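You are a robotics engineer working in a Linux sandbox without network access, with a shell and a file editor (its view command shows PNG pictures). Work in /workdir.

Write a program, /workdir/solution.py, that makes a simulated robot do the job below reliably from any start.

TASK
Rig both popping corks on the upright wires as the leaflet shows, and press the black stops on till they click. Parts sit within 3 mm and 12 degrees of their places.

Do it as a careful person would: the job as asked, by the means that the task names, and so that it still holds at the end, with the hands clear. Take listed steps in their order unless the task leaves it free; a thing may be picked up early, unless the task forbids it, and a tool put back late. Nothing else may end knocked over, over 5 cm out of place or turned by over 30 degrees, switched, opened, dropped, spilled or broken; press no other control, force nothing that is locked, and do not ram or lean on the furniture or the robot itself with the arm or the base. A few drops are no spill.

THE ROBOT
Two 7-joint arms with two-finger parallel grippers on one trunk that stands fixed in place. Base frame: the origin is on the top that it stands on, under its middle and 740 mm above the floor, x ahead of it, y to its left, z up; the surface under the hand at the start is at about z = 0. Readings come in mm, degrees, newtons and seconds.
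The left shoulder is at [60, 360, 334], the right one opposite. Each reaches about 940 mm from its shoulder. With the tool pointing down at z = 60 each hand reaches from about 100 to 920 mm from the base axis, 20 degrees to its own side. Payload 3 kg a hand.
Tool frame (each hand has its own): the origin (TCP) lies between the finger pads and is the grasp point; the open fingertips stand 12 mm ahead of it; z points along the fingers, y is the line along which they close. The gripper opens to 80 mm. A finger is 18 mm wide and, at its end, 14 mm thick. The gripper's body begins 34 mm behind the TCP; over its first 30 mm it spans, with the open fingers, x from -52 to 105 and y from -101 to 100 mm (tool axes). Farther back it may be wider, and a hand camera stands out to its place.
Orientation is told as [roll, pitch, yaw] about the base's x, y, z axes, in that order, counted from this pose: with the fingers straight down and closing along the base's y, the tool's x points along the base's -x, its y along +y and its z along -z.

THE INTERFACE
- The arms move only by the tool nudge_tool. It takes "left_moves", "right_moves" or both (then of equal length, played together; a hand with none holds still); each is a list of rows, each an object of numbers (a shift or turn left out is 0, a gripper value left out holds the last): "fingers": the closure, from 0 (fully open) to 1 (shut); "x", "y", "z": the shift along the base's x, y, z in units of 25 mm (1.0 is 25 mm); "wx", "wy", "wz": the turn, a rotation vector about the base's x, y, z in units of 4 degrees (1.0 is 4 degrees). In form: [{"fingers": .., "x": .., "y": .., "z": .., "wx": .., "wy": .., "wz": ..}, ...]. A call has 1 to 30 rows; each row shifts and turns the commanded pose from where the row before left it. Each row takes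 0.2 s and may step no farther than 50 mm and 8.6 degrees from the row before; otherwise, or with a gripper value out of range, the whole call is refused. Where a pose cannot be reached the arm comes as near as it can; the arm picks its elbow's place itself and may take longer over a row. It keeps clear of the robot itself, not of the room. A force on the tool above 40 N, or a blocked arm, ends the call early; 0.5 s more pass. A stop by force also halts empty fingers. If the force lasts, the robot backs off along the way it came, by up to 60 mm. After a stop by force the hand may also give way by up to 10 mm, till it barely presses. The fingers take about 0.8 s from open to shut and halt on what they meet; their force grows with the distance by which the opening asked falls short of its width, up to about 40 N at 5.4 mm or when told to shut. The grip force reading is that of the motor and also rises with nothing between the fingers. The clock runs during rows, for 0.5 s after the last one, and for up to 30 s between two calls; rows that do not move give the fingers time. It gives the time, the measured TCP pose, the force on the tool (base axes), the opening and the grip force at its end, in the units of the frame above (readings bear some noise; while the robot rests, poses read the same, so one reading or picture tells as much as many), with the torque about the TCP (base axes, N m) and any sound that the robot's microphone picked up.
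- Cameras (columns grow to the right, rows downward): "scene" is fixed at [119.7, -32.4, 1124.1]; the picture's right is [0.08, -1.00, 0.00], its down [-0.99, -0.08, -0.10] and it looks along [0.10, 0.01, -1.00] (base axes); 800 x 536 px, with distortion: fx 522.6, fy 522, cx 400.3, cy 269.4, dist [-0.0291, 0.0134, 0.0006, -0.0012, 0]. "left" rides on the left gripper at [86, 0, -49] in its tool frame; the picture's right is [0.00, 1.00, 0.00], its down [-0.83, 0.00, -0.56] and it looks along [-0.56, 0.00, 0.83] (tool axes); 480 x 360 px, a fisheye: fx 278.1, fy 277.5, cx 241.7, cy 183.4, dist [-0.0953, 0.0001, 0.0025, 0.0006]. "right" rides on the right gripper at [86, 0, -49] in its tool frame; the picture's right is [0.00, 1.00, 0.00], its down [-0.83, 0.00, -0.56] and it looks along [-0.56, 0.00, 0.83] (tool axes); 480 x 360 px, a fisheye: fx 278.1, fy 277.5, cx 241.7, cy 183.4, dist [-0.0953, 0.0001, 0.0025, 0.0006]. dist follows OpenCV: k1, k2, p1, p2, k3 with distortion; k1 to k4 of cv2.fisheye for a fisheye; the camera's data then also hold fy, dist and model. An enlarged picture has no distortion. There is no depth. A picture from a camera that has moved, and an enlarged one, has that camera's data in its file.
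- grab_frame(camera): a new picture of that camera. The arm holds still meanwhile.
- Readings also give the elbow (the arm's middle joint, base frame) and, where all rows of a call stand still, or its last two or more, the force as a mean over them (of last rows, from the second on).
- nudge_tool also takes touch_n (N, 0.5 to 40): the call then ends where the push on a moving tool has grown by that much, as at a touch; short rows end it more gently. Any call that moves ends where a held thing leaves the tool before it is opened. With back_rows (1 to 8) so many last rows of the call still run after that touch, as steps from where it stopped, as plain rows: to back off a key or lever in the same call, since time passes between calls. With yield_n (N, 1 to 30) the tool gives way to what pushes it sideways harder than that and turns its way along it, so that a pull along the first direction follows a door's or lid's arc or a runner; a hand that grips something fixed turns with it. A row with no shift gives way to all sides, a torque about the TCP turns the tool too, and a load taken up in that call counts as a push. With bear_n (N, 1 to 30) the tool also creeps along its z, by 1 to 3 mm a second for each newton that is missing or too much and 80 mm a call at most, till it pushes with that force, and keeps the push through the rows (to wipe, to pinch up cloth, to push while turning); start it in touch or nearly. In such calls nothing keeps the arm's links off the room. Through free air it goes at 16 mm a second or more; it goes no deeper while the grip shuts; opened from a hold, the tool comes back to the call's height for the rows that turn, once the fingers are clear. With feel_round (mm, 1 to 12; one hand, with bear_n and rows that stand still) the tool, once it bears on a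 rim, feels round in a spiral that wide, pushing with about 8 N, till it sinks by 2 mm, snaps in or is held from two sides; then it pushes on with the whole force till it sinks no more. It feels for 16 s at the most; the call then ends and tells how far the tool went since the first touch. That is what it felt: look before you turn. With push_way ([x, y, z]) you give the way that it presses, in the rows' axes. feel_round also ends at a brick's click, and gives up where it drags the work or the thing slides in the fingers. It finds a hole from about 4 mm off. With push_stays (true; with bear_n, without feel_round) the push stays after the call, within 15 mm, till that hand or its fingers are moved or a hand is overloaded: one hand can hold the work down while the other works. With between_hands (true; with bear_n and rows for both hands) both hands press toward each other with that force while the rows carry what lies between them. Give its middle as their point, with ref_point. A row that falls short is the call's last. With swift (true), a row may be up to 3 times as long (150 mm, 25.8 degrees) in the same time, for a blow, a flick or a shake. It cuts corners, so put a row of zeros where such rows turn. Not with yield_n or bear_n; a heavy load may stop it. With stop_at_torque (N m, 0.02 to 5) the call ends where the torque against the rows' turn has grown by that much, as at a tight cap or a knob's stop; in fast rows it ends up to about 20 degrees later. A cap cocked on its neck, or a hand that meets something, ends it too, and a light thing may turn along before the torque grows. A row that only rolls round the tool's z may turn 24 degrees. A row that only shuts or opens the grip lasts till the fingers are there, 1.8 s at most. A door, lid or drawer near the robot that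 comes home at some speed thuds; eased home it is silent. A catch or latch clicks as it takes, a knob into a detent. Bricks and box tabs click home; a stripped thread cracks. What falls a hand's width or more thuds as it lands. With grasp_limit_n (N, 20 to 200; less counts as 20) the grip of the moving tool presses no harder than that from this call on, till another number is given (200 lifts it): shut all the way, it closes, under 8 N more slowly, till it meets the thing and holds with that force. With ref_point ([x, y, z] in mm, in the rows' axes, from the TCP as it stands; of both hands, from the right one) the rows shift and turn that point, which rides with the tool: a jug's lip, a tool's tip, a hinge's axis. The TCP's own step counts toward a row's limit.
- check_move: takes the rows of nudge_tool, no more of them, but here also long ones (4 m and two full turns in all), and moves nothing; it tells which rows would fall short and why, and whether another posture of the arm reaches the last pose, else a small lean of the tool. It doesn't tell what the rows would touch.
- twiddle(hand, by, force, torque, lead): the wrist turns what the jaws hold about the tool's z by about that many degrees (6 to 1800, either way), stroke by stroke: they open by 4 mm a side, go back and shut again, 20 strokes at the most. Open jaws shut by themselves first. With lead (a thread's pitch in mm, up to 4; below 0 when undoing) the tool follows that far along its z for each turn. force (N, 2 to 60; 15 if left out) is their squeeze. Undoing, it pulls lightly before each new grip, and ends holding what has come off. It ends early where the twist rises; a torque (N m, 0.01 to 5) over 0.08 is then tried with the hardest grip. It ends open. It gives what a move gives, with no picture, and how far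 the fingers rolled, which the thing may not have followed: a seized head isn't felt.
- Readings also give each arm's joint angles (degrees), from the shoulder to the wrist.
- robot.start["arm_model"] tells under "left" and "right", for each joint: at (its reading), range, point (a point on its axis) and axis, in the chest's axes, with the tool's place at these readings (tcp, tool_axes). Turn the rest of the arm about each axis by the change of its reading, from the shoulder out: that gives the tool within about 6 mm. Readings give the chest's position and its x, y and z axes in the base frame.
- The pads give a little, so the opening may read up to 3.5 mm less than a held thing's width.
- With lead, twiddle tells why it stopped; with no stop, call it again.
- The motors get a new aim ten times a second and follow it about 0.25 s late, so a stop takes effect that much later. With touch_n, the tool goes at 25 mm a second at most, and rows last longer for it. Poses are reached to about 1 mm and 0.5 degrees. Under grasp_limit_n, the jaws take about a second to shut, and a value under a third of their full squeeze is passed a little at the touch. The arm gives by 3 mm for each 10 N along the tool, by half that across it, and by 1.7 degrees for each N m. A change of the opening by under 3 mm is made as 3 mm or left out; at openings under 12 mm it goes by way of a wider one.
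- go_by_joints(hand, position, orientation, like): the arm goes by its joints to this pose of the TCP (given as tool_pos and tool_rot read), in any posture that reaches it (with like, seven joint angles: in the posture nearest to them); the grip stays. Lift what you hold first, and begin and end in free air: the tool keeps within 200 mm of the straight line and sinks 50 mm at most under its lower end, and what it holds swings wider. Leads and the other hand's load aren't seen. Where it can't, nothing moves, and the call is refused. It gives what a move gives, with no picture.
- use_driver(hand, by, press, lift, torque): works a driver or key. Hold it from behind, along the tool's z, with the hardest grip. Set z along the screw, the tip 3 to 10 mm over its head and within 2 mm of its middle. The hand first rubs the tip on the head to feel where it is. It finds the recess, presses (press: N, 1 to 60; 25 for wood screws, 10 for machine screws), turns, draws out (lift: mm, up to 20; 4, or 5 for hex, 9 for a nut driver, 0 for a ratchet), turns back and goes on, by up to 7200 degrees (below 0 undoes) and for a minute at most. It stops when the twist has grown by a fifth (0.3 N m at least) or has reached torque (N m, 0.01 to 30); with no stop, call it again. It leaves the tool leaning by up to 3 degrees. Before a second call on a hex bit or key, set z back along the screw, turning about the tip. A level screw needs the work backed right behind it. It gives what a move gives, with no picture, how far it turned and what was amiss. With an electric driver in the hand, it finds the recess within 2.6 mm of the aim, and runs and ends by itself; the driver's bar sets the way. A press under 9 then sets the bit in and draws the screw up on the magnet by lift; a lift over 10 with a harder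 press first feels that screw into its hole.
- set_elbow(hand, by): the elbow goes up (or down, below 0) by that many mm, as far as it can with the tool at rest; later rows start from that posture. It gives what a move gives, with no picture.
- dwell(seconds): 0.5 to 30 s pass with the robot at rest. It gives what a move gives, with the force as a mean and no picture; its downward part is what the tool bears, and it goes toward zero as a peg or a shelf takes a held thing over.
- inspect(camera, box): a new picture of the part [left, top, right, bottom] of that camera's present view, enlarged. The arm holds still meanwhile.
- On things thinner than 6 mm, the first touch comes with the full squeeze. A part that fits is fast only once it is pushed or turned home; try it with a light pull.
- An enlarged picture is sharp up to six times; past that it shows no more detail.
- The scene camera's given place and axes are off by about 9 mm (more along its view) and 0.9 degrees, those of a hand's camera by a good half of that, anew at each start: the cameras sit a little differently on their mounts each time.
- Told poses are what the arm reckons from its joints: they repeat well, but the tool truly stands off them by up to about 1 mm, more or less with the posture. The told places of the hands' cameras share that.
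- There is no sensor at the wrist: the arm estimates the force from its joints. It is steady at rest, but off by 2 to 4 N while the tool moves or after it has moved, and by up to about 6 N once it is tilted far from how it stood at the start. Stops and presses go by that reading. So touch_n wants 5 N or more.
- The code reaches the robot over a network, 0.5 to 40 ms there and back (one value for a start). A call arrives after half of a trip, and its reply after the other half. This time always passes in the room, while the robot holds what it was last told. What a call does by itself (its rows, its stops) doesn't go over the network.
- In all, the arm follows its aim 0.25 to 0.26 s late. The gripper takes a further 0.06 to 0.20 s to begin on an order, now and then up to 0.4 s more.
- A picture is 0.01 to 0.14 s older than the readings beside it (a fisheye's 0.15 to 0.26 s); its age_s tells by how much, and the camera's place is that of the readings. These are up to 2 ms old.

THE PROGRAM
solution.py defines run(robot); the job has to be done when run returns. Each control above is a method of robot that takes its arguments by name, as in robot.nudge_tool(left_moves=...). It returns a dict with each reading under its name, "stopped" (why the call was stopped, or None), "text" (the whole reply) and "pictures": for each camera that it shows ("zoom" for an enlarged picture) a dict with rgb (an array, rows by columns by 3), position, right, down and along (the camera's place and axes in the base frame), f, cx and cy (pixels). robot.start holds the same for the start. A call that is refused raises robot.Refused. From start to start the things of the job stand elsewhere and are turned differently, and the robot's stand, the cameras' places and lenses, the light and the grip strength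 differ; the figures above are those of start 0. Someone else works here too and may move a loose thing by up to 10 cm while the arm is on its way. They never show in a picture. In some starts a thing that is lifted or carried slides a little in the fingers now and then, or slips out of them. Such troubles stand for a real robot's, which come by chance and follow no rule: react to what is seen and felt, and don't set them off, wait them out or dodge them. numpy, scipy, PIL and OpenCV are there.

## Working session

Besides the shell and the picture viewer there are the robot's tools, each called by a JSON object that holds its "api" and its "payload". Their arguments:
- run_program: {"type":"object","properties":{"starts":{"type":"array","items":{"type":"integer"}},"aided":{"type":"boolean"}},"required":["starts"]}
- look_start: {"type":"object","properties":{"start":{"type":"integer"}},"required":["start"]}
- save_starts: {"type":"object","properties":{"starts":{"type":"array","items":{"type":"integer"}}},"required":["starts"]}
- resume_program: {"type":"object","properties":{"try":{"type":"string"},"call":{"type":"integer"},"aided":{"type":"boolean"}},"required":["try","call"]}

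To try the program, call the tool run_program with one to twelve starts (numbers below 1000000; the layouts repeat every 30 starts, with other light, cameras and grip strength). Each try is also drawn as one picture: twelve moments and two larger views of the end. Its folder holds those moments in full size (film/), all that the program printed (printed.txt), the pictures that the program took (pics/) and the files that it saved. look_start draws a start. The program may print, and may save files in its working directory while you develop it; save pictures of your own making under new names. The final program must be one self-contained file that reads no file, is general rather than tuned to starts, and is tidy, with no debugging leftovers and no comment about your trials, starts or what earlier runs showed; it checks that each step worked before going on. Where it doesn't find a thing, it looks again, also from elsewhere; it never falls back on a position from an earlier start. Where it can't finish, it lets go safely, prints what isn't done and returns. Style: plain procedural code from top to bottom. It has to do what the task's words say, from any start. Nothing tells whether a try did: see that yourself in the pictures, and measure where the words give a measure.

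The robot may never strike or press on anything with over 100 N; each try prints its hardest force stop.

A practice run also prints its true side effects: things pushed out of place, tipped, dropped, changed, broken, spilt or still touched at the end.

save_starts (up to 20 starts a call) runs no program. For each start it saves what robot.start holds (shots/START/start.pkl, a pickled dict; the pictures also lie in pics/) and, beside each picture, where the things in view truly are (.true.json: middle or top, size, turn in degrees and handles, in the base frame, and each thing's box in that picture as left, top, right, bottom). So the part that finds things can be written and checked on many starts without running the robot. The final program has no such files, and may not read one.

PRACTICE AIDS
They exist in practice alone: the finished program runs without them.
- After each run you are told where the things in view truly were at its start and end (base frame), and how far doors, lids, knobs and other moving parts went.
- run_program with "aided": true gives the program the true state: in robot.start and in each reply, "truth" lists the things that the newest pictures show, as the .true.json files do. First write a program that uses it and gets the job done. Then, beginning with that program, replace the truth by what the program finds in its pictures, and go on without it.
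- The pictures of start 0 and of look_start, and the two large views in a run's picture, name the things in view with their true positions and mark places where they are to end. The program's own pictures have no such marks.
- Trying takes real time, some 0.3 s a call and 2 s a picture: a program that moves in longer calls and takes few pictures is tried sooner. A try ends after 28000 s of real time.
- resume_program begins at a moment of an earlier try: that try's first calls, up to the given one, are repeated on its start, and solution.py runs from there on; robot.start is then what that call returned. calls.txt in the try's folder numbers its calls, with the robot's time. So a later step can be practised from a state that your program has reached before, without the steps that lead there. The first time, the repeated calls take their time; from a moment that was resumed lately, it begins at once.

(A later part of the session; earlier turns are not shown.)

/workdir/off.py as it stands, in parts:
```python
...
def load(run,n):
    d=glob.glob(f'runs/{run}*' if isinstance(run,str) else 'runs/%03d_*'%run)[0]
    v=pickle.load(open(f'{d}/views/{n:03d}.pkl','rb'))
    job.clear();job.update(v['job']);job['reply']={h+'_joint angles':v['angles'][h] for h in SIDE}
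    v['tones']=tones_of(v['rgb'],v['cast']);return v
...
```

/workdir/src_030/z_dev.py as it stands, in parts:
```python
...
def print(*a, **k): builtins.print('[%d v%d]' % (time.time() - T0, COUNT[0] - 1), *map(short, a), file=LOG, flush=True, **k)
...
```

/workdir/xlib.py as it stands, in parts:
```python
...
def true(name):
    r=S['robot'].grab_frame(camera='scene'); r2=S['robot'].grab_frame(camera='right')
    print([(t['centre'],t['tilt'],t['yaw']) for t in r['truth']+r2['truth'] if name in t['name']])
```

{"api": "run_program", "payload": {"starts": [200,201,202,203,204,205,206,207,208,209]}}

```text
start 200: the program ran to its end; ended at 653 s after 493 calls; force stops 0; side effects: none; picture: runs/031_start200/film.png
truly, at the start (base frame, mm): brass bead middle [226.0, -163.0, 7.0], turned -86.0 degrees; orange popping cork middle [424.0, -236.0, 33.0], turned -146.0 degrees; red bead middle [478.0, -451.0, 7.0], turned 22.0 degrees; egg weight middle [462.0, 4.0, 11.0], turned -3.0 degrees; brass bead middle [412.0, 0.0, 7.0], turned -58.0 degrees; green popping cork middle [249.0, -29.0, 33.0], turned 94.0 degrees; blue bead middle [324.0, 125.0, 17.0], turned 150.0 degrees; line stop middle [457.0, -176.0, 7.0], turned 152.0 degrees; line stop middle [400.0, -332.0, 17.0], turned 127.0 degrees; cork leaflet middle [628.0, -140.0, 133.0], turned -95.0 degrees; bead peg board middle [322.0, -362.0, 9.0], turned -90.0 degrees
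truly, at the end (base frame, mm): egg weight middle [340.0, -60.0, 61.0], turned 51.0 degrees; brass bead middle [340.0, -160.0, 79.0], turned -90.0 degrees; orange popping cork middle [340.0, -60.0, 118.0], turned -150.0 degrees; red bead middle [340.0, -60.0, 158.0], turned 58.0 degrees; egg weight middle [339.0, -160.0, 61.0], turned 3.0 degrees; brass bead middle [340.0, -60.0, 79.0], turned -37.0 degrees; green popping cork middle [340.0, -160.0, 118.0], turned 21.0 degrees; blue bead middle [339.0, -160.0, 158.0], turned 151.0 degrees; line stop middle [340.0, -60.0, 193.0], turned 4.0 degrees; line stop middle [340.0, -160.0, 193.0], turned -60.0 degrees; bead peg board middle [322.0, -362.0, 9.0], turned -90.0 degrees
The wire by the orange dot is rigged.
The wire by the green dot is rigged.

start 201: the program ran to its end; ended at 728 s after 536 calls; force stops 0; side effects: none; picture: runs/031_start201/film.png
truly, at the start (base frame, mm): egg weight middle [531.0, 243.0, 11.0], turned 62.0 degrees; brass bead middle [401.0, -480.0, 7.0], turned -11.0 degrees; orange popping cork middle [289.0, -231.0, 43.0], turned -178.0 degrees; red bead middle [199.0, -369.0, 7.0], turned -153.0 degrees; egg weight middle [189.0, 136.0, 11.0], turned -25.0 degrees; brass bead middle [212.0, -28.0, 7.0], turned 156.0 degrees; green popping cork middle [366.0, 189.0, 43.0], turned 152.0 degrees; blue bead middle [422.0, 40.0, 6.0], turned -32.0 degrees; line stop middle [473.0, -56.0, 7.0], turned 130.0 degrees; line stop middle [519.0, -210.0, 7.0], turned -18.0 degrees; cork leaflet middle [689.0, -185.0, 133.0], turned -88.0 degrees; cork peg board middle [393.0, 158.0, 9.0], turned -87.0 degrees; bead peg board middle [376.0, -283.0, 9.0], turned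 -89.0 degrees
truly, at the end (base frame, mm): egg weight middle [390.0, -11.0, 61.0], turned 54.0 degrees; brass bead middle [391.0, -110.0, 79.0], turned -10.0 degrees; orange popping cork middle [390.0, -10.0, 118.0], turned 177.0 degrees; red bead middle [391.0, -10.0, 158.0], turned -169.0 degrees; egg weight middle [390.0, -110.0, 61.0], turned -20.0 degrees; brass bead middle [390.0, -10.0, 79.0], turned 153.0 degrees; green popping cork middle [391.0, -110.0, 118.0], turned 158.0 degrees; blue bead middle [390.0, -110.0, 158.0], turned -69.0 degrees; line stop middle [390.0, -10.0, 193.0], turned 101.0 degrees; line stop middle [390.0, -110.0, 193.0], turned -61.0 degrees; bead peg board middle [376.0, -283.0, 9.0], turned -89.0 degrees
The black stop: it has to be taken anew to reach the wire.
The wire by the orange dot is rigged.
The wire by the green dot is rigged.

start 202: the program ran to its end; ended at 747 s after 541 calls; force stops 0; side effects: none; picture: runs/031_start202/film.png
truly, at the start (base frame, mm): egg weight middle [345.0, 16.0, 11.0], turned -3.0 degrees; brass bead middle [229.0, -375.0, 17.0], turned -8.0 degrees; orange popping cork middle [508.0, -345.0, 33.0], turned -156.0 degrees; red bead middle [145.0, -219.0, 7.0], turned 110.0 degrees; egg weight middle [355.0, -106.0, 11.0], turned -10.0 degrees; brass bead middle [435.0, 25.0, 7.0], turned 35.0 degrees; green popping cork middle [209.0, 249.0, 33.0], turned 42.0 degrees; blue bead middle [74.0, 106.0, 7.0], turned -132.0 degrees; line stop middle [396.0, -36.0, 7.0], turned -113.0 degrees; line stop middle [413.0, -209.0, 7.0], turned 96.0 degrees; cork leaflet middle [577.0, -50.0, 133.0], turned -93.0 degrees; bead peg board middle [290.0, -395.0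, 9.0], turned -112.0 degrees
truly, at the end (base frame, mm): egg weight middle [290.0, -59.0, 61.0], turned 12.0 degrees; orange popping cork middle [290.0, -61.0, 118.0], turned -100.0 degrees; red bead middle [290.0, -60.0, 158.0], turned 39.0 degrees; egg weight middle [290.0, -160.0, 61.0], turned -14.0 degrees; brass bead middle [289.0, -60.0, 79.0], turned 41.0 degrees; green popping cork middle [290.0, -160.0, 118.0], turned 49.0 degrees; blue bead middle [290.0, -160.0, 158.0], turned -140.0 degrees; line stop middle [290.0, -60.0, 193.0], turned 45.0 degrees; line stop middle [290.0, -160.0, 193.0], turned -37.0 degrees; bead peg board middle [290.0, -395.0, 9.0], turned -112.0 degrees
The brass bead: it is no longer in its place.
The black stop: it has to be taken anew to reach the wire.
The wire by the orange dot is rigged.
The wire by the green dot is rigged.

start 203: the program ran to its end; ended at 736 s after 527 calls; force stops 0; side effects: none; picture: runs/031_start203/film.png
truly, at the start (base frame, mm): egg weight middle [284.0, -132.0, 11.0], turned -17.0 degrees; brass bead middle [268.0, -82.0, 7.0], turned 43.0 degrees; orange popping cork middle [244.0, -185.0, 33.0], turned 145.0 degrees; red bead middle [141.0, -184.0, 7.0], turned 116.0 degrees; egg weight middle [510.0, -48.0, 11.0], turned 134.0 degrees; brass bead middle [194.0, -46.0, 7.0], turned -34.0 degrees; green popping cork middle [222.0, 83.0, 43.0], turned -69.0 degrees; blue bead middle [294.0, 52.0, 17.0], turned 129.0 degrees; line stop middle [323.0, -460.0, 7.0], turned -52.0 degrees; line stop middle [327.0, -319.0, 17.0], turned 76.0 degrees; cork leaflet middle [643.0, -142.0, 133.0], turned -92.0 degrees; bead peg board middle [371.0, -308.0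, 9.0], turned -86.0 degrees
truly, at the end (base frame, mm): egg weight middle [390.0, -111.0, 61.0], turned -106.0 degrees; brass bead middle [390.0, -110.0, 79.0], turned 40.0 degrees; orange popping cork middle [391.0, -10.0, 118.0], turned 140.0 degrees; red bead middle [390.0, -9.0, 158.0], turned 113.0 degrees; egg weight middle [390.0, -10.0, 61.0], turned -21.0 degrees; brass bead middle [389.0, -10.0, 79.0], turned -50.0 degrees; green popping cork middle [390.0, -109.0, 118.0], turned -63.0 degrees; blue bead middle [390.0, -111.0, 158.0], turned 135.0 degrees; line stop middle [390.0, -110.0, 193.0], turned -31.0 degrees; line stop middle [390.0, -10.0, 193.0], turned -15.0 degrees; bead peg board middle [371.0, -308.0, 9.0], turned -86.0 degrees
The black stop: as the arm stands now, it would touch something.
The wire by the orange dot is rigged.
The wire by the green dot is rigged.

start 204: the program ran to its end; ended at 763 s after 599 calls; force stops 0; side effects: none; picture: runs/031_start204/film.png
truly, at the start (base frame, mm): egg weight middle [453.0, 7.0, 11.0], turned 157.0 degrees; brass bead middle [274.0, 137.0, 7.0], turned -97.0 degrees; orange popping cork middle [521.0, -241.0, 33.0], turned 177.0 degrees; red bead middle [270.0, 178.0, 7.0], turned 1.0 degrees; egg weight middle [538.0, 341.0, 11.0], turned 18.0 degrees; brass bead middle [285.0, 76.0, 7.0], turned 131.0 degrees; green popping cork middle [412.0, 471.0, 33.0], turned -18.0 degrees; blue bead middle [518.0, 200.0, 7.0], turned -115.0 degrees; line stop middle [310.0, 33.0, 7.0], turned -106.0 degrees; line stop middle [258.0, -32.0, 6.0], turned -61.0 degrees; cork leaflet middle [671.0, 121.0, 133.0], turned -91.0 degrees; cork peg board middle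 [380.0, 325.0, 9.0], turned -90.0 degrees; bead peg board middle [305.0, -148.0, 9.0], turned -98.0 degrees
truly, at the end (base frame, mm): egg weight middle [390.0, 39.0, 61.0], turned 152.0 degrees; brass bead middle [390.0, 40.0, 79.0], turned 6.0 degrees; orange popping cork middle [389.0, 140.0, 118.0], turned -165.0 degrees; red bead middle [390.0, 140.0, 158.0], turned -10.0 degrees; egg weight middle [390.0, 140.0, 61.0], turned 43.0 degrees; brass bead middle [390.0, 140.0, 79.0], turned 142.0 degrees; green popping cork middle [390.0, 41.0, 118.0], turned -17.0 degrees; blue bead middle [390.0, 41.0, 158.0], turned -111.0 degrees; line stop middle [390.0, 140.0, 193.0], turned -10.0 degrees; line stop middle [390.0, 40.0, 193.0], turned 159.0 degrees; cork peg board middle [380.0, 325.0, 9.0], turned -90.0 degrees
The brass bead: it didn't come between the fingers.
The orange cork: it slipped out of the fingers.
The wire by the orange dot is rigged.
The wire by the green dot is rigged.

start 205: the program ran to its end; ended at 755 s after 551 calls; force stops 0; side effects: none; picture: runs/031_start205/film.png
truly, at the start (base frame, mm): egg weight middle [324.0, 242.0, 21.0], turned 121.0 degrees; brass bead middle [495.0, -212.0, 7.0], turned -176.0 degrees; orange popping cork middle [294.0, 63.0, 33.0], turned -170.0 degrees; red bead middle [487.0, -103.0, 7.0], turned -94.0 degrees; egg weight middle [461.0, 235.0, 11.0], turned 131.0 degrees; brass bead middle [451.0, 83.0, 7.0], turned 55.0 degrees; green popping cork middle [253.0, 158.0, 33.0], turned -63.0 degrees; blue bead middle [517.0, 143.0, 7.0], turned 7.0 degrees; line stop middle [273.0, -223.0, 17.0], turned -118.0 degrees; line stop middle [346.0, -289.0, 17.0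], turned -121.0 degrees; cork leaflet middle [679.0, -35.0, 133.0], turned -92.0 degrees; cork peg board middle [332.0, 310.0, 9.0], turned -88.0 degrees; bead peg board middle [315.0, -224.0, 9.0], turned -79.0 degrees
truly, at the end (base frame, mm): egg weight middle [390.0, 90.0, 61.0], turned 97.0 degrees; brass bead middle [390.0, -10.0, 79.0], turned 176.0 degrees; orange popping cork middle [390.0, 90.0, 118.0], turned -169.0 degrees; red bead middle [390.0, 91.0, 158.0], turned -100.0 degrees; egg weight middle [390.0, -11.0, 61.0], turned 156.0 degrees; brass bead middle [390.0, 90.0, 79.0], turned 4.0 degrees; green popping cork middle [390.0, -11.0, 118.0], turned -145.0 degrees; blue bead middle [390.0, -10.0, 158.0], turned 8.0 degrees; line stop middle [390.0, 90.0, 193.0], turned 84.0 degrees; line stop middle [390.0, -10.0, 193.0], turned -10.0 degrees; cork peg board middle [332.0, 310.0, 9.0], turned -88.0 degrees
The green cork: it is no longer in its place.
The green cork: it has to be taken anew to reach the wire.
The wire by the orange dot is rigged.
The wire by the green dot is rigged.

start 206: the program ran to its end; ended at 858 s after 594 calls; force stops 0; side effects: none; picture: runs/031_start206/film.png
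truly, at the start (base frame, mm): egg weight middle [278.0, 18.0, 11.0], turned -175.0 degrees; brass bead middle [208.0, -37.0, 7.0], turned 88.0 degrees; orange popping cork middle [594.0, -221.0, 33.0], turned -78.0 degrees; red bead middle [281.0, -143.0, 7.0], turned -144.0 degrees; egg weight middle [430.0, 83.0, 21.0], turned -48.0 degrees; brass bead middle [506.0, -152.0, 7.0], turned 53.0 degrees; green popping cork middle [474.0, 303.0, 33.0], turned 26.0 degrees; blue bead middle [332.0, -10.0, 7.0], turned 81.0 degrees; line stop middle [128.0, -106.0, 7.0], turned 113.0 degrees; line stop middle [468.0, -36.0, 7.0], turned -133.0 degrees; cork leaflet middle [677.0, 69.0, 133.0], turned -85.0 degrees; cork peg board middle [415.0, 152.0, 9.0], turned -102.0 degrees; bead peg board middle [380.0, -295.0, 9.0], turned -90.0 degrees
truly, at the end (base frame, mm): egg weight middle [390.0, -110.0, 61.0], turned 157.0 degrees; brass bead middle [389.0, -10.0, 79.0], turned 84.0 degrees; orange popping cork middle [391.0, -9.0, 118.0], turned -80.0 degrees; red bead middle [390.0, -11.0, 158.0], turned -147.0 degrees; egg weight middle [389.0, -10.0, 61.0], turned -42.0 degrees; brass bead middle [390.0, -110.0, 79.0], turned 67.0 degrees; green popping cork middle [390.0, -110.0, 118.0], turned 31.0 degrees; blue bead middle [389.0, -110.0, 158.0], turned 66.0 degrees; line stop middle [390.0, -10.0, 193.0], turned 105.0 degrees; line stop middle [390.0, -110.0, 193.0], turned -95.0 degrees; bead peg board middle [380.0, -295.0, 9.0], turned -90.0 degrees
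The egg weight: it is no longer in its place.
The black stop: it has to be taken anew to reach the wire.
The black stop: it slipped out of the fingers.
The wire by the orange dot is rigged.
The wire by the green dot is rigged.

start 207: the program ran to its end; ended at 709 s after 546 calls; force stops 0; side effects: none; picture: runs/031_start207/film.png
truly, at the start (base frame, mm): egg weight middle [473.0, -51.0, 11.0], turned 9.0 degrees; brass bead middle [545.0, -282.0, 7.0], turned 85.0 degrees; orange popping cork middle [247.0, -78.0, 33.0], turned -112.0 degrees; red bead middle [568.0, -383.0, 7.0], turned -125.0 degrees; egg weight middle [233.0, 109.0, 11.0], turned 11.0 degrees; brass bead middle [535.0, -26.0, 7.0], turned 163.0 degrees; green popping cork middle [311.0, 3.0, 33.0], turned -105.0 degrees; blue bead middle [333.0, -196.0, 7.0], turned -166.0 degrees; line stop middle [276.0, -187.0, 7.0], turned -117.0 degrees; line stop middle [410.0, -366.0, 17.0], turned 159.0 degrees; cork leaflet middle [680.0, -59.0, 133.0], turned -88.0 degrees; bead peg board middle [362.0, -336.0, 9.0], turned -94.0 degrees; cork peg board middle [380.0, 175.0, 9.0], turned -90.0 degrees
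truly, at the end (base frame, mm): egg weight middle [390.0, -110.0, 61.0], turned -5.0 degrees; brass bead middle [390.0, -111.0, 79.0], turned 67.0 degrees; orange popping cork middle [390.0, -9.0, 118.0], turned -107.0 degrees; red bead middle [390.0, -11.0, 158.0], turned -132.0 degrees; egg weight middle [389.0, -10.0, 61.0], turned 17.0 degrees; brass bead middle [390.0, -10.0, 79.0], turned 160.0 degrees; green popping cork middle [389.0, -110.0, 118.0], turned 170.0 degrees; blue bead middle [390.0, -109.0, 158.0], turned -109.0 degrees; line stop middle [390.0, -10.0, 193.0], turned 105.0 degrees; line stop middle [390.0, -110.0, 193.0], turned -45.0 degrees; bead peg board middle [362.0, -336.0, 9.0], turned -94.0 degrees
The egg weight: it is no longer in its place.
The wire by the orange dot is rigged.
The wire by the green dot is rigged.

start 208: the program ran to its end; ended at 707 s after 502 calls; force stops 0; side effects: none; picture: runs/031_start208/film.png
truly, at the start (base frame, mm): egg weight middle [472.0, 355.0, 11.0], turned 47.0 degrees; brass bead middle [196.0, -266.0, 7.0], turned 88.0 degrees; orange popping cork middle [338.0, -19.0, 33.0], turned 154.0 degrees; red bead middle [468.0, 43.0, 7.0], turned -130.0 degrees; egg weight middle [328.0, 56.0, 11.0], turned -139.0 degrees; brass bead middle [491.0, -59.0, 7.0], turned 49.0 degrees; green popping cork middle [522.0, 272.0, 18.0], turned 91.0 degrees; blue bead middle [347.0, 247.0, 17.0], turned -117.0 degrees; line stop middle [494.0, -110.0, 7.0], turned -19.0 degrees; line stop middle [444.0, -398.0, 7.0], turned 177.0 degrees; cork leaflet middle [660.0, 79.0, 133.0], turned -93.0 degrees; bead peg board middle [380.0, -245.0, 9.0], turned -90.0 degrees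; cork peg board middle [380.0, 225.0, 9.0], turned -90.0 degrees
truly, at the end (base frame, mm): egg weight middle [390.0, 40.0, 61.0], turned 52.0 degrees; brass bead middle [389.0, -60.0, 79.0], turned 81.0 degrees; orange popping cork middle [391.0, 39.0, 118.0], turned 0.0 degrees; red bead middle [390.0, 40.0, 158.0], turned -111.0 degrees; egg weight middle [390.0, -60.0, 61.0], turned -127.0 degrees; brass bead middle [390.0, 39.0, 79.0], turned 41.0 degrees; green popping cork middle [390.0, -61.0, 118.0], turned -162.0 degrees; blue bead middle [390.0, -61.0, 158.0], turned -116.0 degrees; line stop middle [390.0, 40.0, 193.0], turned -15.0 degrees; line stop middle [390.0, -60.0, 193.0], turned -90.0 degrees; bead peg board middle [380.0, -245.0, 9.0], turned -90.0 degrees
The wire by the orange dot is rigged.
The wire by the green dot is rigged.

start 209: the program ran to its end; ended at 805 s after 579 calls; force stops 0; side effects: none; picture: runs/031_start209/film.png
truly, at the start (base frame, mm): egg weight middle [230.0, 143.0, 11.0], turned 14.0 degrees; brass bead middle [178.0, 128.0, 7.0], turned 37.0 degrees; orange popping cork middle [225.0, 33.0, 33.0], turned 126.0 degrees; red bead middle [218.0, -298.0, 7.0], turned -138.0 degrees; egg weight middle [415.0, -56.0, 11.0], turned -168.0 degrees; brass bead middle [475.0, 223.0, 7.0], turned -117.0 degrees; green popping cork middle [315.0, 380.0, 33.0], turned 38.0 degrees; blue bead middle [394.0, 122.0, 6.0], turned -45.0 degrees; line stop middle [182.0, -247.0, 7.0], turned -166.0 degrees; line stop middle [272.0, -22.0, 7.0], turned -121.0 degrees; cork leaflet middle [643.0, 140.0, 133.0], turned -90.0 degrees; bead peg board middle [330.0, -195.0, 9.0], turned -90.0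 degrees; cork peg board middle [352.0, 244.0, 9.0], turned -90.0 degrees
truly, at the end (base frame, mm): egg weight middle [341.0, 90.0, 61.0], turned 164.0 degrees; brass bead middle [340.0, -10.0, 79.0], turned 53.0 degrees; orange popping cork middle [340.0, 90.0, 118.0], turned 122.0 degrees; red bead middle [340.0, 90.0, 158.0], turned -142.0 degrees; egg weight middle [340.0, -10.0, 61.0], turned -179.0 degrees; brass bead middle [340.0, 91.0, 79.0], turned -117.0 degrees; green popping cork middle [341.0, -10.0, 118.0], turned 47.0 degrees; blue bead middle [340.0, -11.0, 158.0], turned 53.0 degrees; line stop middle [340.0, -10.0, 193.0], turned -56.0 degrees; line stop middle [340.0, 90.0, 193.0], turned 101.0 degrees; cork peg board middle [352.0, 244.0, 9.0], turned -90.0 degrees
The brass bead: it is no longer in its place.
The black stop: it has to be taken anew to reach the wire.
The black stop: it has to be taken anew to reach the wire.
The wire by the orange dot is rigged.
The wire by the green dot is rigged.
```

View /workdir/runs/031_start202/film.png

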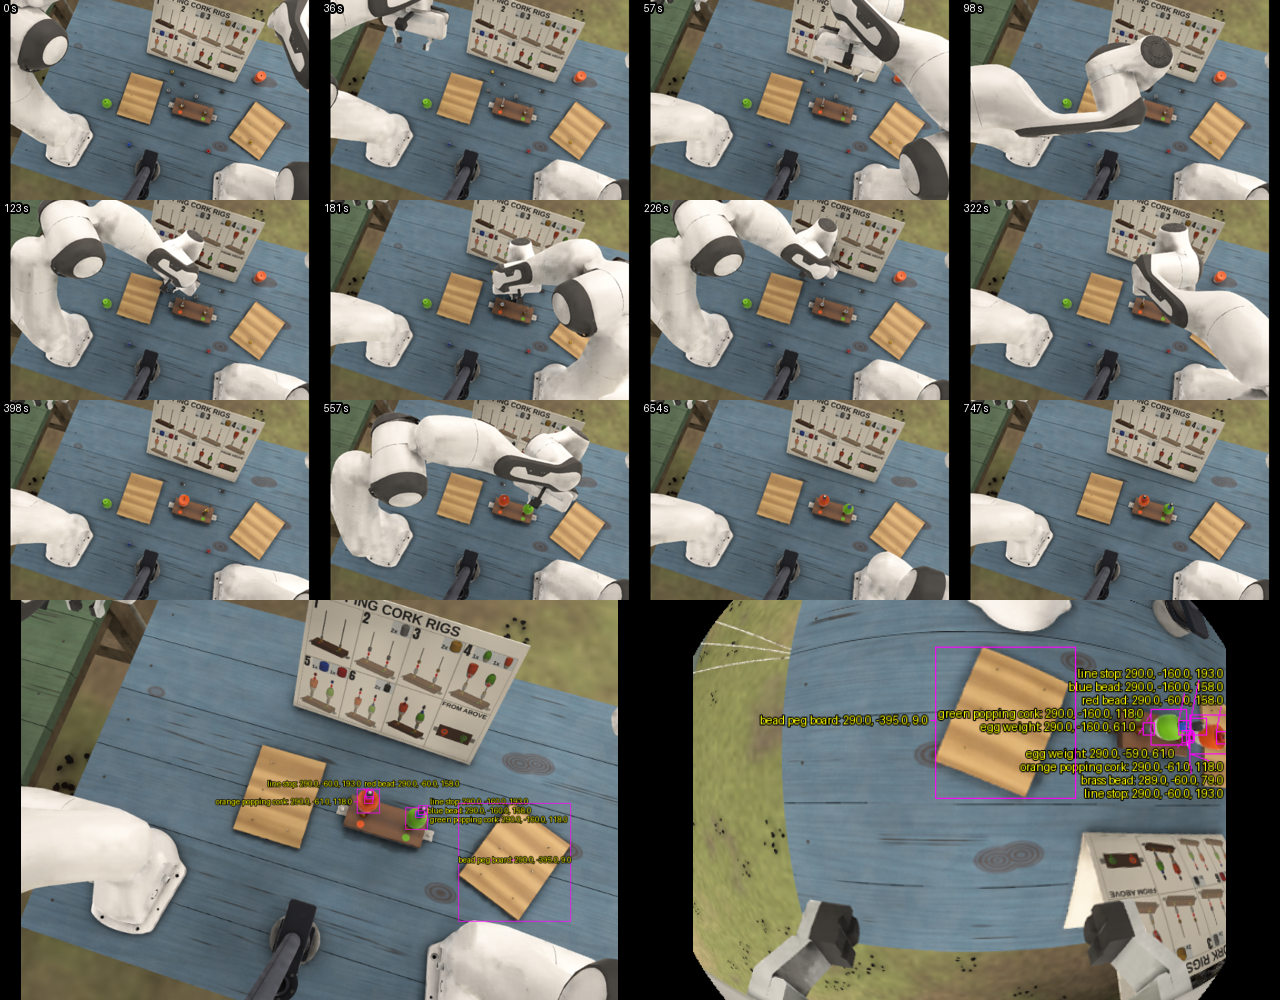

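```bash
cd /workdir && cp solution.py solution_031.py.bak && ls runs/031_start202 runs/031_start202/film && head -c 1500 runs/031_start202/calls.txt && for s in runs/031_*; do echo $s $(grep -ciE "snap|click" $s/calls.txt) $(grep -ci thud $s/calls.txt); done
```

```text
runs/031_start202:
calls.txt
film
film.png
pics
printed.txt
solution.py

runs/031_start202/film:
00_0s.png
01_36s.png
02_57s.png
03_98s.png
04_123s.png
05_181s.png
06_226s.png
07_322s.png
08_398s.png
09_557s.png
10_654s.png
11_747s.png
1 0.0 s check_move
2 3.8 s nudge_tool
3 3.8 s check_move
4 6.5 s nudge_tool
5 7.7 s nudge_tool
6 8.8 s nudge_tool
7 8.8 s inspect
8 9.8 s nudge_tool
9 9.8 s inspect
10 12.3 s nudge_tool
11 12.3 s inspect
12 13.3 s nudge_tool
13 13.3 s inspect
14 16.1 s nudge_tool
15 17.2 s nudge_tool
16 18.3 s nudge_tool
17 18.4 s inspect
18 19.5 s nudge_tool
19 19.5 s inspect
20 22.1 s nudge_tool
21 22.1 s inspect
22 23.2 s nudge_tool
23 23.3 s inspect
24 25.9 s nudge_tool
25 25.9 s check_move
26 27.7 s nudge_tool
27 27.7 s inspect
28 27.7 s check_move
29 29.3 s nudge_tool
30 29.3 s inspect
31 29.3 s check_move
32 30.9 s nudge_tool
33 30.9 s inspect
34 30.9 s check_move
35 32.9 s nudge_tool
36 32.9 s inspect
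37 32.9 s check_move
38 34.5 s nudge_tool
39 34.5 s inspect
40 34.5 s check_move
41 36.1 s nudge_tool
42 36.1 s inspect
43 36.1 s check_move
44 38.1 s nudge_tool
45 38.1 s inspect
46 38.1 s check_move
47 39.7 s nudge_tool
48 39.7 s inspect
49 39.7 s check_move
50 41.3 s nudge_tool
51 41.3 s inspect
52 41.4 s check_move
53 45.1 s nudge_tool
54 45.1 s check_move
55 46.9 s nudge_tool
56 46.9 s inspect
57 46.9 s check_move
58 48.5 s nudge_tool
59 48.5 s inspect
60 48.5 s check_move
61 50.1 s nudge_tool
62 50.1 s inspect
63 50.1 s check_move
64 52.1 s nudge_tool
65 52.1 s inspect
66 52.1 s check_move
67 53.7 s nudge_tool
68 53.7 s inspect
69 53.7 s check_move
70 55.3 s nudge_tool
71 55.3 s inspect
72 55.3 s check_move
73 57.3 s nudge_tool
74 57.3 s inspect
75 57.4 s check_move
76 58.9 s nudgeruns/031_start200 0 0
runs/031_start201 0 0
runs/031_start202 0 0
runs/031_start203 0 0
runs/031_start204 0 0
runs/031_start205 0 0
runs/031_start206 0 0
runs/031_start207 0 0
runs/031_start208 0 0
runs/031_start209 0 0
```

{"api": "run_program", "payload": {"starts": [210,211,212,213,214,215,216,217,218,219]}}

```text
start 210: the program ran to its end; ended at 697 s after 511 calls; force stops 0; side effects: none; picture: runs/032_start210/film.png
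truly, at the start (base frame, mm): egg weight middle [254.0, 246.0, 11.0], turned -106.0 degrees; brass bead middle [362.0, -431.0, 7.0], turned 117.0 degrees; orange popping cork middle [546.0, -228.0, 33.0], turned 45.0 degrees; red bead middle [164.0, -229.0, 7.0], turned 94.0 degrees; egg weight middle [514.0, 166.0, 11.0], turned 99.0 degrees; brass bead middle [330.0, -109.0, 7.0], turned -175.0 degrees; green popping cork middle [137.0, 75.0, 33.0], turned 79.0 degrees; blue bead middle [205.0, 235.0, 7.0], turned 49.0 degrees; line stop middle [249.0, 18.0, 7.0], turned 19.0 degrees; line stop middle [520.0, -141.0, 7.0], turned 87.0 degrees; cork leaflet middle [670.0, 80.0, 133.0], turned -85.0 degrees; cork peg board middle [380.0, 225.0, 9.0], turned -90.0 degrees; bead peg board middle [380.0, -245.0, 9.0], turned -90.0 degrees
truly, at the end (base frame, mm): egg weight middle [390.0, 40.0, 61.0], turned -89.0 degrees; brass bead middle [390.0, -61.0, 79.0], turned 95.0 degrees; orange popping cork middle [390.0, 39.0, 118.0], turned 39.0 degrees; red bead middle [390.0, 40.0, 158.0], turned 83.0 degrees; egg weight middle [390.0, -59.0, 61.0], turned 97.0 degrees; brass bead middle [390.0, 40.0, 79.0], turned -165.0 degrees; green popping cork middle [389.0, -60.0, 118.0], turned 86.0 degrees; blue bead middle [391.0, -60.0, 158.0], turned 53.0 degrees; line stop middle [390.0, 40.0, 193.0], turned 59.0 degrees; line stop middle [390.0, -60.0, 193.0], turned -90.0 degrees; bead peg board middle [380.0, -245.0, 9.0], turned -90.0 degrees
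The wire by the orange dot is rigged.
The wire by the green dot is rigged.

start 211: the program ran to its end; ended at 661 s after 494 calls; force stops 0; side effects: none; picture: runs/032_start211/film.png
truly, at the start (base frame, mm): egg weight middle [225.0, -130.0, 11.0], turned 177.0 degrees; brass bead middle [483.0, -407.0, 7.0], turned -21.0 degrees; orange popping cork middle [403.0, -2.0, 33.0], turned 47.0 degrees; red bead middle [473.0, -227.0, 7.0], turned -68.0 degrees; egg weight middle [429.0, -96.0, 11.0], turned -145.0 degrees; brass bead middle [244.0, 4.0, 7.0], turned 60.0 degrees; green popping cork middle [184.0, 117.0, 33.0], turned 139.0 degrees; blue bead middle [190.0, 229.0, 7.0], turned 59.0 degrees; line stop middle [409.0, -165.0, 7.0], turned -44.0 degrees; line stop middle [205.0, -84.0, 7.0], turned -103.0 degrees; cork leaflet middle [612.0, -120.0, 133.0], turned -88.0 degrees; cork peg board middle [330.0, 175.0, 9.0], turned -90.0 degrees; bead peg board middle [330.0, -295.0, 9.0], turned -90.0 degrees
truly, at the end (base frame, mm): egg weight middle [340.0, -110.0, 61.0], turned 164.0 degrees; brass bead middle [340.0, -110.0, 79.0], turned -2.0 degrees; orange popping cork middle [340.0, -9.0, 118.0], turned 52.0 degrees; red bead middle [340.0, -10.0, 158.0], turned -71.0 degrees; egg weight middle [340.0, -10.0, 61.0], turned -139.0 degrees; brass bead middle [340.0, -10.0, 79.0], turned 48.0 degrees; green popping cork middle [339.0, -109.0, 118.0], turned 134.0 degrees; blue bead middle [341.0, -110.0, 158.0], turned 100.0 degrees; line stop middle [340.0, -110.0, 193.0], turned 15.0 degrees; line stop middle [340.0, -10.0, 193.0], turned 91.0 degrees; bead peg board middle [330.0, -295.0, 9.0], turned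 -90.0 degrees
The wire by the orange dot is rigged.
The wire by the green dot is rigged.

start 212: the program ran to its end; ended at 809 s after 576 calls; force stops 0; side effects: none; picture: runs/032_start212/film.png
truly, at the start (base frame, mm): egg weight middle [456.0, -82.0, 11.0], turned -60.0 degrees; brass bead middle [449.0, -175.0, 7.0], turned 8.0 degrees; orange popping cork middle [236.0, -201.0, 43.0], turned -34.0 degrees; red bead middle [498.0, -41.0, 7.0], turned -103.0 degrees; egg weight middle [383.0, 180.0, 21.0], turned 109.0 degrees; brass bead middle [305.0, -62.0, 7.0], turned -69.0 degrees; green popping cork middle [350.0, 341.0, 33.0], turned -111.0 degrees; blue bead middle [434.0, 173.0, 17.0], turned -82.0 degrees; line stop middle [291.0, -400.0, 7.0], turned 13.0 degrees; line stop middle [452.0, -418.0, 7.0], turned -114.0 degrees; cork leaflet middle [657.0, -193.0, 133.0], turned -80.0 degrees; cork peg board middle [473.0, 159.0, 9.0], turned -91.0 degrees; bead peg board middle [320.0, -271.0, 9.0], turned -92.0 degrees
truly, at the end (base frame, mm): egg weight middle [390.0, -110.0, 61.0], turned 82.0 degrees; brass bead middle [390.0, -110.0, 79.0], turned -9.0 degrees; orange popping cork middle [391.0, -10.0, 118.0], turned -39.0 degrees; red bead middle [390.0, -10.0, 158.0], turned 96.0 degrees; egg weight middle [390.0, -10.0, 61.0], turned 114.0 degrees; brass bead middle [390.0, -10.0, 79.0], turned -69.0 degrees; green popping cork middle [391.0, -109.0, 118.0], turned -100.0 degrees; blue bead middle [390.0, -111.0, 158.0], turned -82.0 degrees; line stop middle [390.0, -10.0, 193.0], turned 55.0 degrees; line stop middle [390.0, -110.0, 193.0], turned -46.0 degrees; bead peg board middle [320.0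, -271.0, 9.0], turned -92.0 degrees
The egg weight: it is no longer in its place.
The red bead: as the arm stands now, it would touch something.
The black stop: it has to be taken anew to reach the wire.
The wire by the orange dot is rigged.
The wire by the green dot is rigged.

start 213: the program ran to its end; ended at 868 s after 599 calls; force stops 0; side effects: none; picture: runs/032_start213/film.png
truly, at the start (base frame, mm): egg weight middle [429.0, 395.0, 21.0], turned -125.0 degrees; brass bead middle [208.0, -178.0, 7.0], turned 67.0 degrees; orange popping cork middle [515.0, -168.0, 43.0], turned -92.0 degrees; red bead middle [319.0, -260.0, 6.0], turned -85.0 degrees; egg weight middle [124.0, 43.0, 11.0], turned -138.0 degrees; brass bead middle [345.0, 231.0, 17.0], turned -119.0 degrees; green popping cork middle [496.0, 337.0, 43.0], turned 8.0 degrees; blue bead middle [240.0, 59.0, 7.0], turned -158.0 degrees; line stop middle [272.0, -44.0, 7.0], turned 133.0 degrees; line stop middle [459.0, -30.0, 7.0], turned -148.0 degrees; cork leaflet middle [689.0, -62.0, 133.0], turned -91.0 degrees; cork peg board middle [403.0, 321.0, 9.0], turned -75.0 degrees; bead peg board middle [431.0, -207.0, 9.0], turned -90.0 degrees
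truly, at the end (base frame, mm): egg weight middle [391.0, 90.0, 61.0], turned -123.0 degrees; brass bead middle [390.0, -11.0, 79.0], turned 64.0 degrees; orange popping cork middle [389.0, 89.0, 118.0], turned -95.0 degrees; red bead middle [390.0, 90.0, 158.0], turned 157.0 degrees; egg weight middle [390.0, -10.0, 61.0], turned -129.0 degrees; brass bead middle [391.0, 90.0, 79.0], turned -116.0 degrees; green popping cork middle [391.0, -10.0, 118.0], turned 5.0 degrees; blue bead middle [390.0, -10.0, 158.0], turned -172.0 degrees; line stop middle [390.0, 90.0, 193.0], turned 0.0 degrees; line stop middle [390.0, -10.0, 193.0], turned -63.0 degrees; cork peg board middle [403.0, 321.0, 9.0], turned -75.0 degrees
The black stop: it has to be taken anew to reach the wire.
The black stop: it has to be taken anew to reach the wire.
The black stop: it slipped out of the fingers.
The wire by the orange dot is rigged.
The wire by the green dot is rigged.

start 214: the program ran to its end; ended at 672 s after 495 calls; force stops 0; side effects: none; picture: runs/032_start214/film.png
truly, at the start (base frame, mm): egg weight middle [210.0, 235.0, 21.0], turned -63.0 degrees; orange popping cork middle [475.0, -274.0, 43.0], turned 90.0 degrees; egg weight middle [468.0, -17.0, 11.0], turned -121.0 degrees; brass bead middle [321.0, 154.0, 17.0], turned -3.0 degrees; green popping cork middle [441.0, 196.0, 33.0], turned 37.0 degrees; blue bead middle [258.0, 146.0, 17.0], turned 55.0 degrees; line stop middle [458.0, -324.0, 17.0], turned -112.0 degrees; cork leaflet middle [617.0, -17.0, 133.0], turned -95.0 degrees; bead peg board middle [384.0, -272.0, 9.0], turned -89.0 degrees
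truly, at the end (base frame, mm): egg weight middle [390.0, -10.0, 61.0], turned -58.0 degrees; brass bead middle [390.0, -110.0, 79.0], turned -133.0 degrees; orange popping cork middle [391.0, -10.0, 118.0], turned 86.0 degrees; red bead middle [390.0, -10.0, 158.0], turned 179.0 degrees; egg weight middle [390.0, -111.0, 61.0], turned -78.0 degrees; brass bead middle [390.0, -10.0, 79.0], turned 11.0 degrees; green popping cork middle [391.0, -111.0, 118.0], turned 86.0 degrees; blue bead middle [390.0, -110.0, 158.0], turned 60.0 degrees; line stop middle [390.0, -10.0, 193.0], turned 63.0 degrees; line stop middle [390.0, -110.0, 193.0], turned 135.0 degrees
The wire by the orange dot is rigged.
The wire by the green dot is rigged.

start 215: the program ran to its end; ended at 687 s after 502 calls; force stops 0; side effects: none; picture: runs/032_start215/film.png
truly, at the start (base frame, mm): egg weight middle [429.0, 231.0, 21.0], turned 24.0 degrees; brass bead middle [472.0, -134.0, 7.0], turned -55.0 degrees; orange popping cork middle [504.0, 34.0, 33.0], turned 73.0 degrees; red bead middle [495.0, -348.0, 7.0], turned -11.0 degrees; egg weight middle [331.0, -81.0, 11.0], turned -136.0 degrees; brass bead middle [234.0, 206.0, 6.0], turned -74.0 degrees; green popping cork middle [168.0, 10.0, 33.0], turned 90.0 degrees; blue bead middle [505.0, 181.0, 7.0], turned -19.0 degrees; line stop middle [269.0, -341.0, 7.0], turned 20.0 degrees; line stop middle [513.0, -208.0, 7.0], turned 109.0 degrees; cork leaflet middle [679.0, -51.0, 133.0], turned -85.0 degrees; cork peg board middle [341.0, 259.0, 9.0], turned -76.0 degrees; bead peg board middle [380.0, -245.0, 9.0], turned -90.0 degrees
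truly, at the end (base frame, mm): egg weight middle [390.0, 41.0, 61.0], turned 36.0 degrees; brass bead middle [390.0, -60.0, 79.0], turned -53.0 degrees; orange popping cork middle [391.0, 40.0, 118.0], turned 78.0 degrees; red bead middle [391.0, 40.0, 158.0], turned -8.0 degrees; egg weight middle [390.0, -60.0, 61.0], turned 85.0 degrees; green popping cork middle [389.0, -60.0, 118.0], turned 93.0 degrees; blue bead middle [390.0, -61.0, 158.0], turned 0.0 degrees; line stop middle [390.0, -60.0, 193.0], turned -75.0 degrees; line stop middle [390.0, 40.0, 193.0], turned -15.0 degrees; cork peg board middle [341.0, 259.0, 9.0], turned -76.0 degrees; bead peg board middle [380.0, -245.0, 9.0], turned -90.0 degrees
The wire by the orange dot is rigged.
The wire by the green dot is rigged.

start 216: the program ran to its end; ended at 722 s after 525 calls; force stops 0; side effects: none; picture: runs/032_start216/film.png
truly, at the start (base frame, mm): egg weight middle [339.0, 204.0, 21.0], turned -111.0 degrees; brass bead middle [114.0, -80.0, 7.0], turned -144.0 degrees; orange popping cork middle [442.0, -8.0, 33.0], turned 100.0 degrees; red bead middle [504.0, -208.0, 7.0], turned 167.0 degrees; egg weight middle [227.0, -81.0, 11.0], turned -47.0 degrees; brass bead middle [481.0, -65.0, 7.0], turned 95.0 degrees; green popping cork middle [398.0, 387.0, 33.0], turned -166.0 degrees; blue bead middle [279.0, 73.0, 7.0], turned -110.0 degrees; line stop middle [274.0, 124.0, 7.0], turned 54.0 degrees; line stop middle [432.0, -332.0, 7.0], turned 141.0 degrees; cork leaflet middle [624.0, 83.0, 133.0], turned -96.0 degrees; cork peg board middle [355.0, 245.0, 9.0], turned -94.0 degrees
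truly, at the end (base frame, mm): egg weight middle [341.0, 90.0, 61.0], turned -121.0 degrees; brass bead middle [340.0, -9.0, 79.0], turned -146.0 degrees; orange popping cork middle [341.0, 90.0, 118.0], turned 94.0 degrees; red bead middle [340.0, 90.0, 158.0], turned 165.0 degrees; egg weight middle [341.0, -10.0, 61.0], turned -4.0 degrees; brass bead middle [340.0, 90.0, 79.0], turned 139.0 degrees; green popping cork middle [340.0, -9.0, 118.0], turned -160.0 degrees; blue bead middle [340.0, -9.0, 158.0], turned -139.0 degrees; line stop middle [340.0, 90.0, 193.0], turned 172.0 degrees; line stop middle [340.0, -10.0, 193.0], turned -45.0 degrees; cork peg board middle [355.0, 245.0, 9.0], turned -94.0 degrees
The black stop: it has to be taken anew to reach the wire.
The wire by the orange dot is rigged.
The wire by the green dot is rigged.

start 217: the program ran to its end; ended at 680 s after 504 calls; force stops 0; side effects: none; picture: runs/032_start217/film.png
truly, at the start (base frame, mm): egg weight middle [156.0, 96.0, 11.0], turned 97.0 degrees; brass bead middle [165.0, -244.0, 7.0], turned -81.0 degrees; orange popping cork middle [431.0, 15.0, 33.0], turned 80.0 degrees; red bead middle [172.0, -67.0, 7.0], turned -27.0 degrees; egg weight middle [275.0, 151.0, 11.0], turned -55.0 degrees; brass bead middle [215.0, 168.0, 7.0], turned -29.0 degrees; green popping cork middle [389.0, 367.0, 33.0], turned 68.0 degrees; blue bead middle [366.0, 427.0, 7.0], turned -177.0 degrees; line stop middle [202.0, 36.0, 7.0], turned -19.0 degrees; line stop middle [210.0, -299.0, 7.0], turned -43.0 degrees; cork leaflet middle [637.0, 47.0, 133.0], turned -88.0 degrees; cork peg board middle [330.0, 275.0, 9.0], turned -90.0 degrees
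truly, at the end (base frame, mm): egg weight middle [340.0, -10.0, 61.0], turned 100.0 degrees; brass bead middle [341.0, -10.0, 79.0], turned -87.0 degrees; orange popping cork middle [340.0, 91.0, 118.0], turned 84.0 degrees; red bead middle [340.0, 89.0, 158.0], turned -33.0 degrees; egg weight middle [341.0, 90.0, 61.0], turned -126.0 degrees; brass bead middle [339.0, 90.0, 79.0], turned 21.0 degrees; green popping cork middle [339.0, -10.0, 118.0], turned 68.0 degrees; blue bead middle [340.0, -10.0, 158.0], turned -172.0 degrees; line stop middle [340.0, 90.0, 193.0], turned 64.0 degrees; line stop middle [340.0, -10.0, 193.0], turned 165.0 degrees; cork peg board middle [330.0, 275.0, 9.0], turned -90.0 degrees
The wire by the orange dot is rigged.
The wire by the green dot is rigged.

start 218: the program ran to its end; ended at 810 s after 553 calls; force stops 0; side effects: none; picture: runs/032_start218/film.png
truly, at the start (base frame, mm): egg weight middle [150.0, 141.0, 11.0], turned -34.0 degrees; brass bead middle [236.0, -189.0, 7.0], turned -13.0 degrees; orange popping cork middle [337.0, -82.0, 33.0], turned -9.0 degrees; red bead middle [199.0, -6.0, 7.0], turned -170.0 degrees; egg weight middle [517.0, 67.0, 11.0], turned -160.0 degrees; brass bead middle [281.0, 13.0, 7.0], turned -92.0 degrees; green popping cork middle [441.0, 76.0, 20.0], turned 22.0 degrees; blue bead middle [431.0, 297.0, 7.0], turned 113.0 degrees; line stop middle [458.0, -100.0, 7.0], turned 61.0 degrees; line stop middle [394.0, -408.0, 17.0], turned -76.0 degrees; cork peg board middle [380.0, 175.0, 9.0], turned -90.0 degrees; cork leaflet middle [653.0, -123.0, 133.0], turned -87.0 degrees; bead peg board middle [395.0, -315.0, 9.0], turned -127.0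 degrees
truly, at the end (base frame, mm): egg weight middle [390.0, -9.0, 61.0], turned -30.0 degrees; brass bead middle [390.0, -110.0, 79.0], turned 18.0 degrees; orange popping cork middle [391.0, -10.0, 118.0], turned -78.0 degrees; red bead middle [390.0, -10.0, 158.0], turned -177.0 degrees; egg weight middle [390.0, -110.0, 61.0], turned -139.0 degrees; brass bead middle [390.0, -10.0, 79.0], turned -83.0 degrees; green popping cork middle [390.0, -110.0, 118.0], turned 153.0 degrees; blue bead middle [390.0, -110.0, 158.0], turned 117.0 degrees; line stop middle [390.0, -10.0, 193.0], turned -41.0 degrees; line stop middle [390.0, -110.0, 193.0], turned -60.0 degrees; bead peg board middle [395.0, -315.0, 9.0], turned -127.0 degrees
The green cork: it has to be taken anew to reach the wire.
The black stop: it has to be taken anew to reach the wire.
The wire by the orange dot is rigged.
The wire by the green dot is rigged.

start 219: the program ran to its end; ended at 691 s after 511 calls; force stops 0; side effects: none; picture: runs/032_start219/film.png
truly, at the start (base frame, mm): egg weight middle [172.0, 20.0, 11.0], turned 19.0 degrees; brass bead middle [304.0, -31.0, 7.0], turned 77.0 degrees; orange popping cork middle [295.0, -217.0, 43.0], turned 134.0 degrees; red bead middle [503.0, 32.0, 7.0], turned -110.0 degrees; egg weight middle [467.0, 162.0, 11.0], turned -94.0 degrees; brass bead middle [223.0, 62.0, 7.0], turned -134.0 degrees; green popping cork middle [189.0, 192.0, 18.0], turned -125.0 degrees; blue bead middle [306.0, 125.0, 7.0], turned -24.0 degrees; line stop middle [395.0, -152.0, 17.0], turned -32.0 degrees; line stop middle [478.0, 88.0, 7.0], turned -15.0 degrees; cork leaflet middle [655.0, -34.0, 133.0], turned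 -92.0 degrees; bead peg board middle [381.0, -205.0, 9.0], turned -102.0 degrees
truly, at the end (base frame, mm): egg weight middle [389.0, -10.0, 61.0], turned 21.0 degrees; brass bead middle [390.0, -11.0, 79.0], turned 65.0 degrees; orange popping cork middle [391.0, 90.0, 118.0], turned 129.0 degrees; red bead middle [390.0, 90.0, 158.0], turned -105.0 degrees; egg weight middle [390.0, 90.0, 61.0], turned -74.0 degrees; brass bead middle [390.0, 90.0, 79.0], turned -128.0 degrees; green popping cork middle [390.0, -10.0, 118.0], turned -75.0 degrees; blue bead middle [391.0, -10.0, 158.0], turned -8.0 degrees; line stop middle [390.0, -10.0, 193.0], turned -35.0 degrees; line stop middle [390.0, 90.0, 193.0], turned 99.0 degrees; cork peg board middle [343.0, 314.0, 9.0], turned -97.0 degrees
The blue bead: it has to be taken anew to reach the wire.
The wire by the orange dot is rigged.
The wire by the green dot is rigged.
```

```bash
cd /workdir && ls shots | tr '\n' ' '; ls shots/0 shots/0/pics 2>/dev/null; python - <<'EOF'
import json,glob
f=sorted(glob.glob('/workdir/shots/1/pics/*scene*.true.json'))
print(f); print(open(f[0]).read()[:1500])
EOF
```

```text
0 1 10 11 12 13 14 15 16 17 18 19 2 20 21 22 23 24 25 26 27 28 29 3 4 5 6 7 8 9 shots/0:
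pics
start.pkl

shots/0/pics:
000_left.json
000_left.png
000_left.true.json
000_right.json
000_right.png
000_right.true.json
000_scene.json
000_scene.png
000_scene.true.json
['/workdir/shots/1/pics/000_scene.true.json']
{"time_s": 0.0, "things": [{"name": "egg weight", "centre": [225.0, -130.0, 11.0], "size": [15.0, 15.0, 22.0], "yaw": 177.0, "tilt": 0, "foot_top_z": [0.0, 22.0], "box": [414, 296, 423, 306]}, {"name": "brass bead", "centre": [483.0, -407.0, 7.0], "size": [14.0, 14.0, 13.0], "yaw": -21.0, "tilt": 0, "foot_top_z": [0.0, 13.0], "box": [603, 182, 612, 191]}, {"name": "orange popping cork", "centre": [403.0, -2.0, 33.0], "size": [40.0, 38.0, 66.0], "yaw": 47.0, "tilt": 0, "foot_top_z": [0.0, 66.0], "box": [351, 161, 377, 191]}, {"name": "red bead", "centre": [473.0, -227.0, 7.0], "size": [14.0, 14.0, 14.0], "yaw": -68.0, "tilt": 0, "foot_top_z": [0.0, 14.0], "box": [499, 167, 508, 177]}, {"name": "egg weight", "centre": [429.0, -96.0, 11.0], "size": [15.0, 15.0, 22.0], "yaw": -145.0, "tilt": 0, "foot_top_z": [0.0, 22.0], "box": [418, 174, 428, 185]}, {"name": "brass bead", "centre": [244.0, 4.0, 7.0], "size": [14.0, 14.0, 13.0], "yaw": 60.0, "tilt": 0, "foot_top_z": [0.0, 13.0], "box": [337, 269, 346, 278]}, {"name": "green popping cork", "centre": [184.0, 117.0, 33.0], "size": [38.0, 36.0, 66.0], "yaw": 139.0, "tilt": 0, "foot_top_z": [0.0, 66.0], "box": [250, 280, 276, 305]}, {"name": "blue bead", "centre": [190.0, 229.0, 7.0], "size": [14.0, 14.0, 14.0], "yaw": 59.0, "tilt": 0, "foot_top_z": [0.0, 14.0], "box": [197, 274, 207, 282]}, {"name": "line stop", "centre": [409.0, -165.0, 7.0], "size": [13.0, 13.0, 22.0], "yaw": -44.0, "tilt": 90, "foot_top_z": [0.0, 13.0], "box": [45
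```

```bash
cd /workdir && OMP_NUM_THREADS=1 python - <<'EOF'
import json,glob,cv2,numpy as np
tiles=[]
for s in range(30):
    f=sorted(glob.glob(f'runs/*_start{200+(s-20)%30}/film/11_*.png')) 
    best=None
    for cam in ('scene','left','right'):
        t=json.load(open(f'shots/{s}/pics/000_{cam}.true.json'))
        for th in t['things']:
            if 'leaflet' in th['name']:
                l,tp,r,b=th['box']; a=(r-l)*(b-tp)*(1.5 if cam=='scene' else 1)
                if best is None or a>best[0]: best=(a,cam,th['box'])
    im=cv2.imread(f'shots/{s}/pics/000_{best[1]}.png'); l,tp,r,b=best[2]
    c=cv2.resize(im[max(tp,0):b,max(l,0):r],(320,200),interpolation=cv2.INTER_CUBIC)
    cv2.putText(c,str(s),(3,15),0,.55,(0,0,255),2); tiles.append(c)
cv2.imwrite('v/leaflets.png',np.vstack([np.hstack(tiles[i:i+5]) for i in range(0,30,5)]))
EOF
```

```text
(no output)
```

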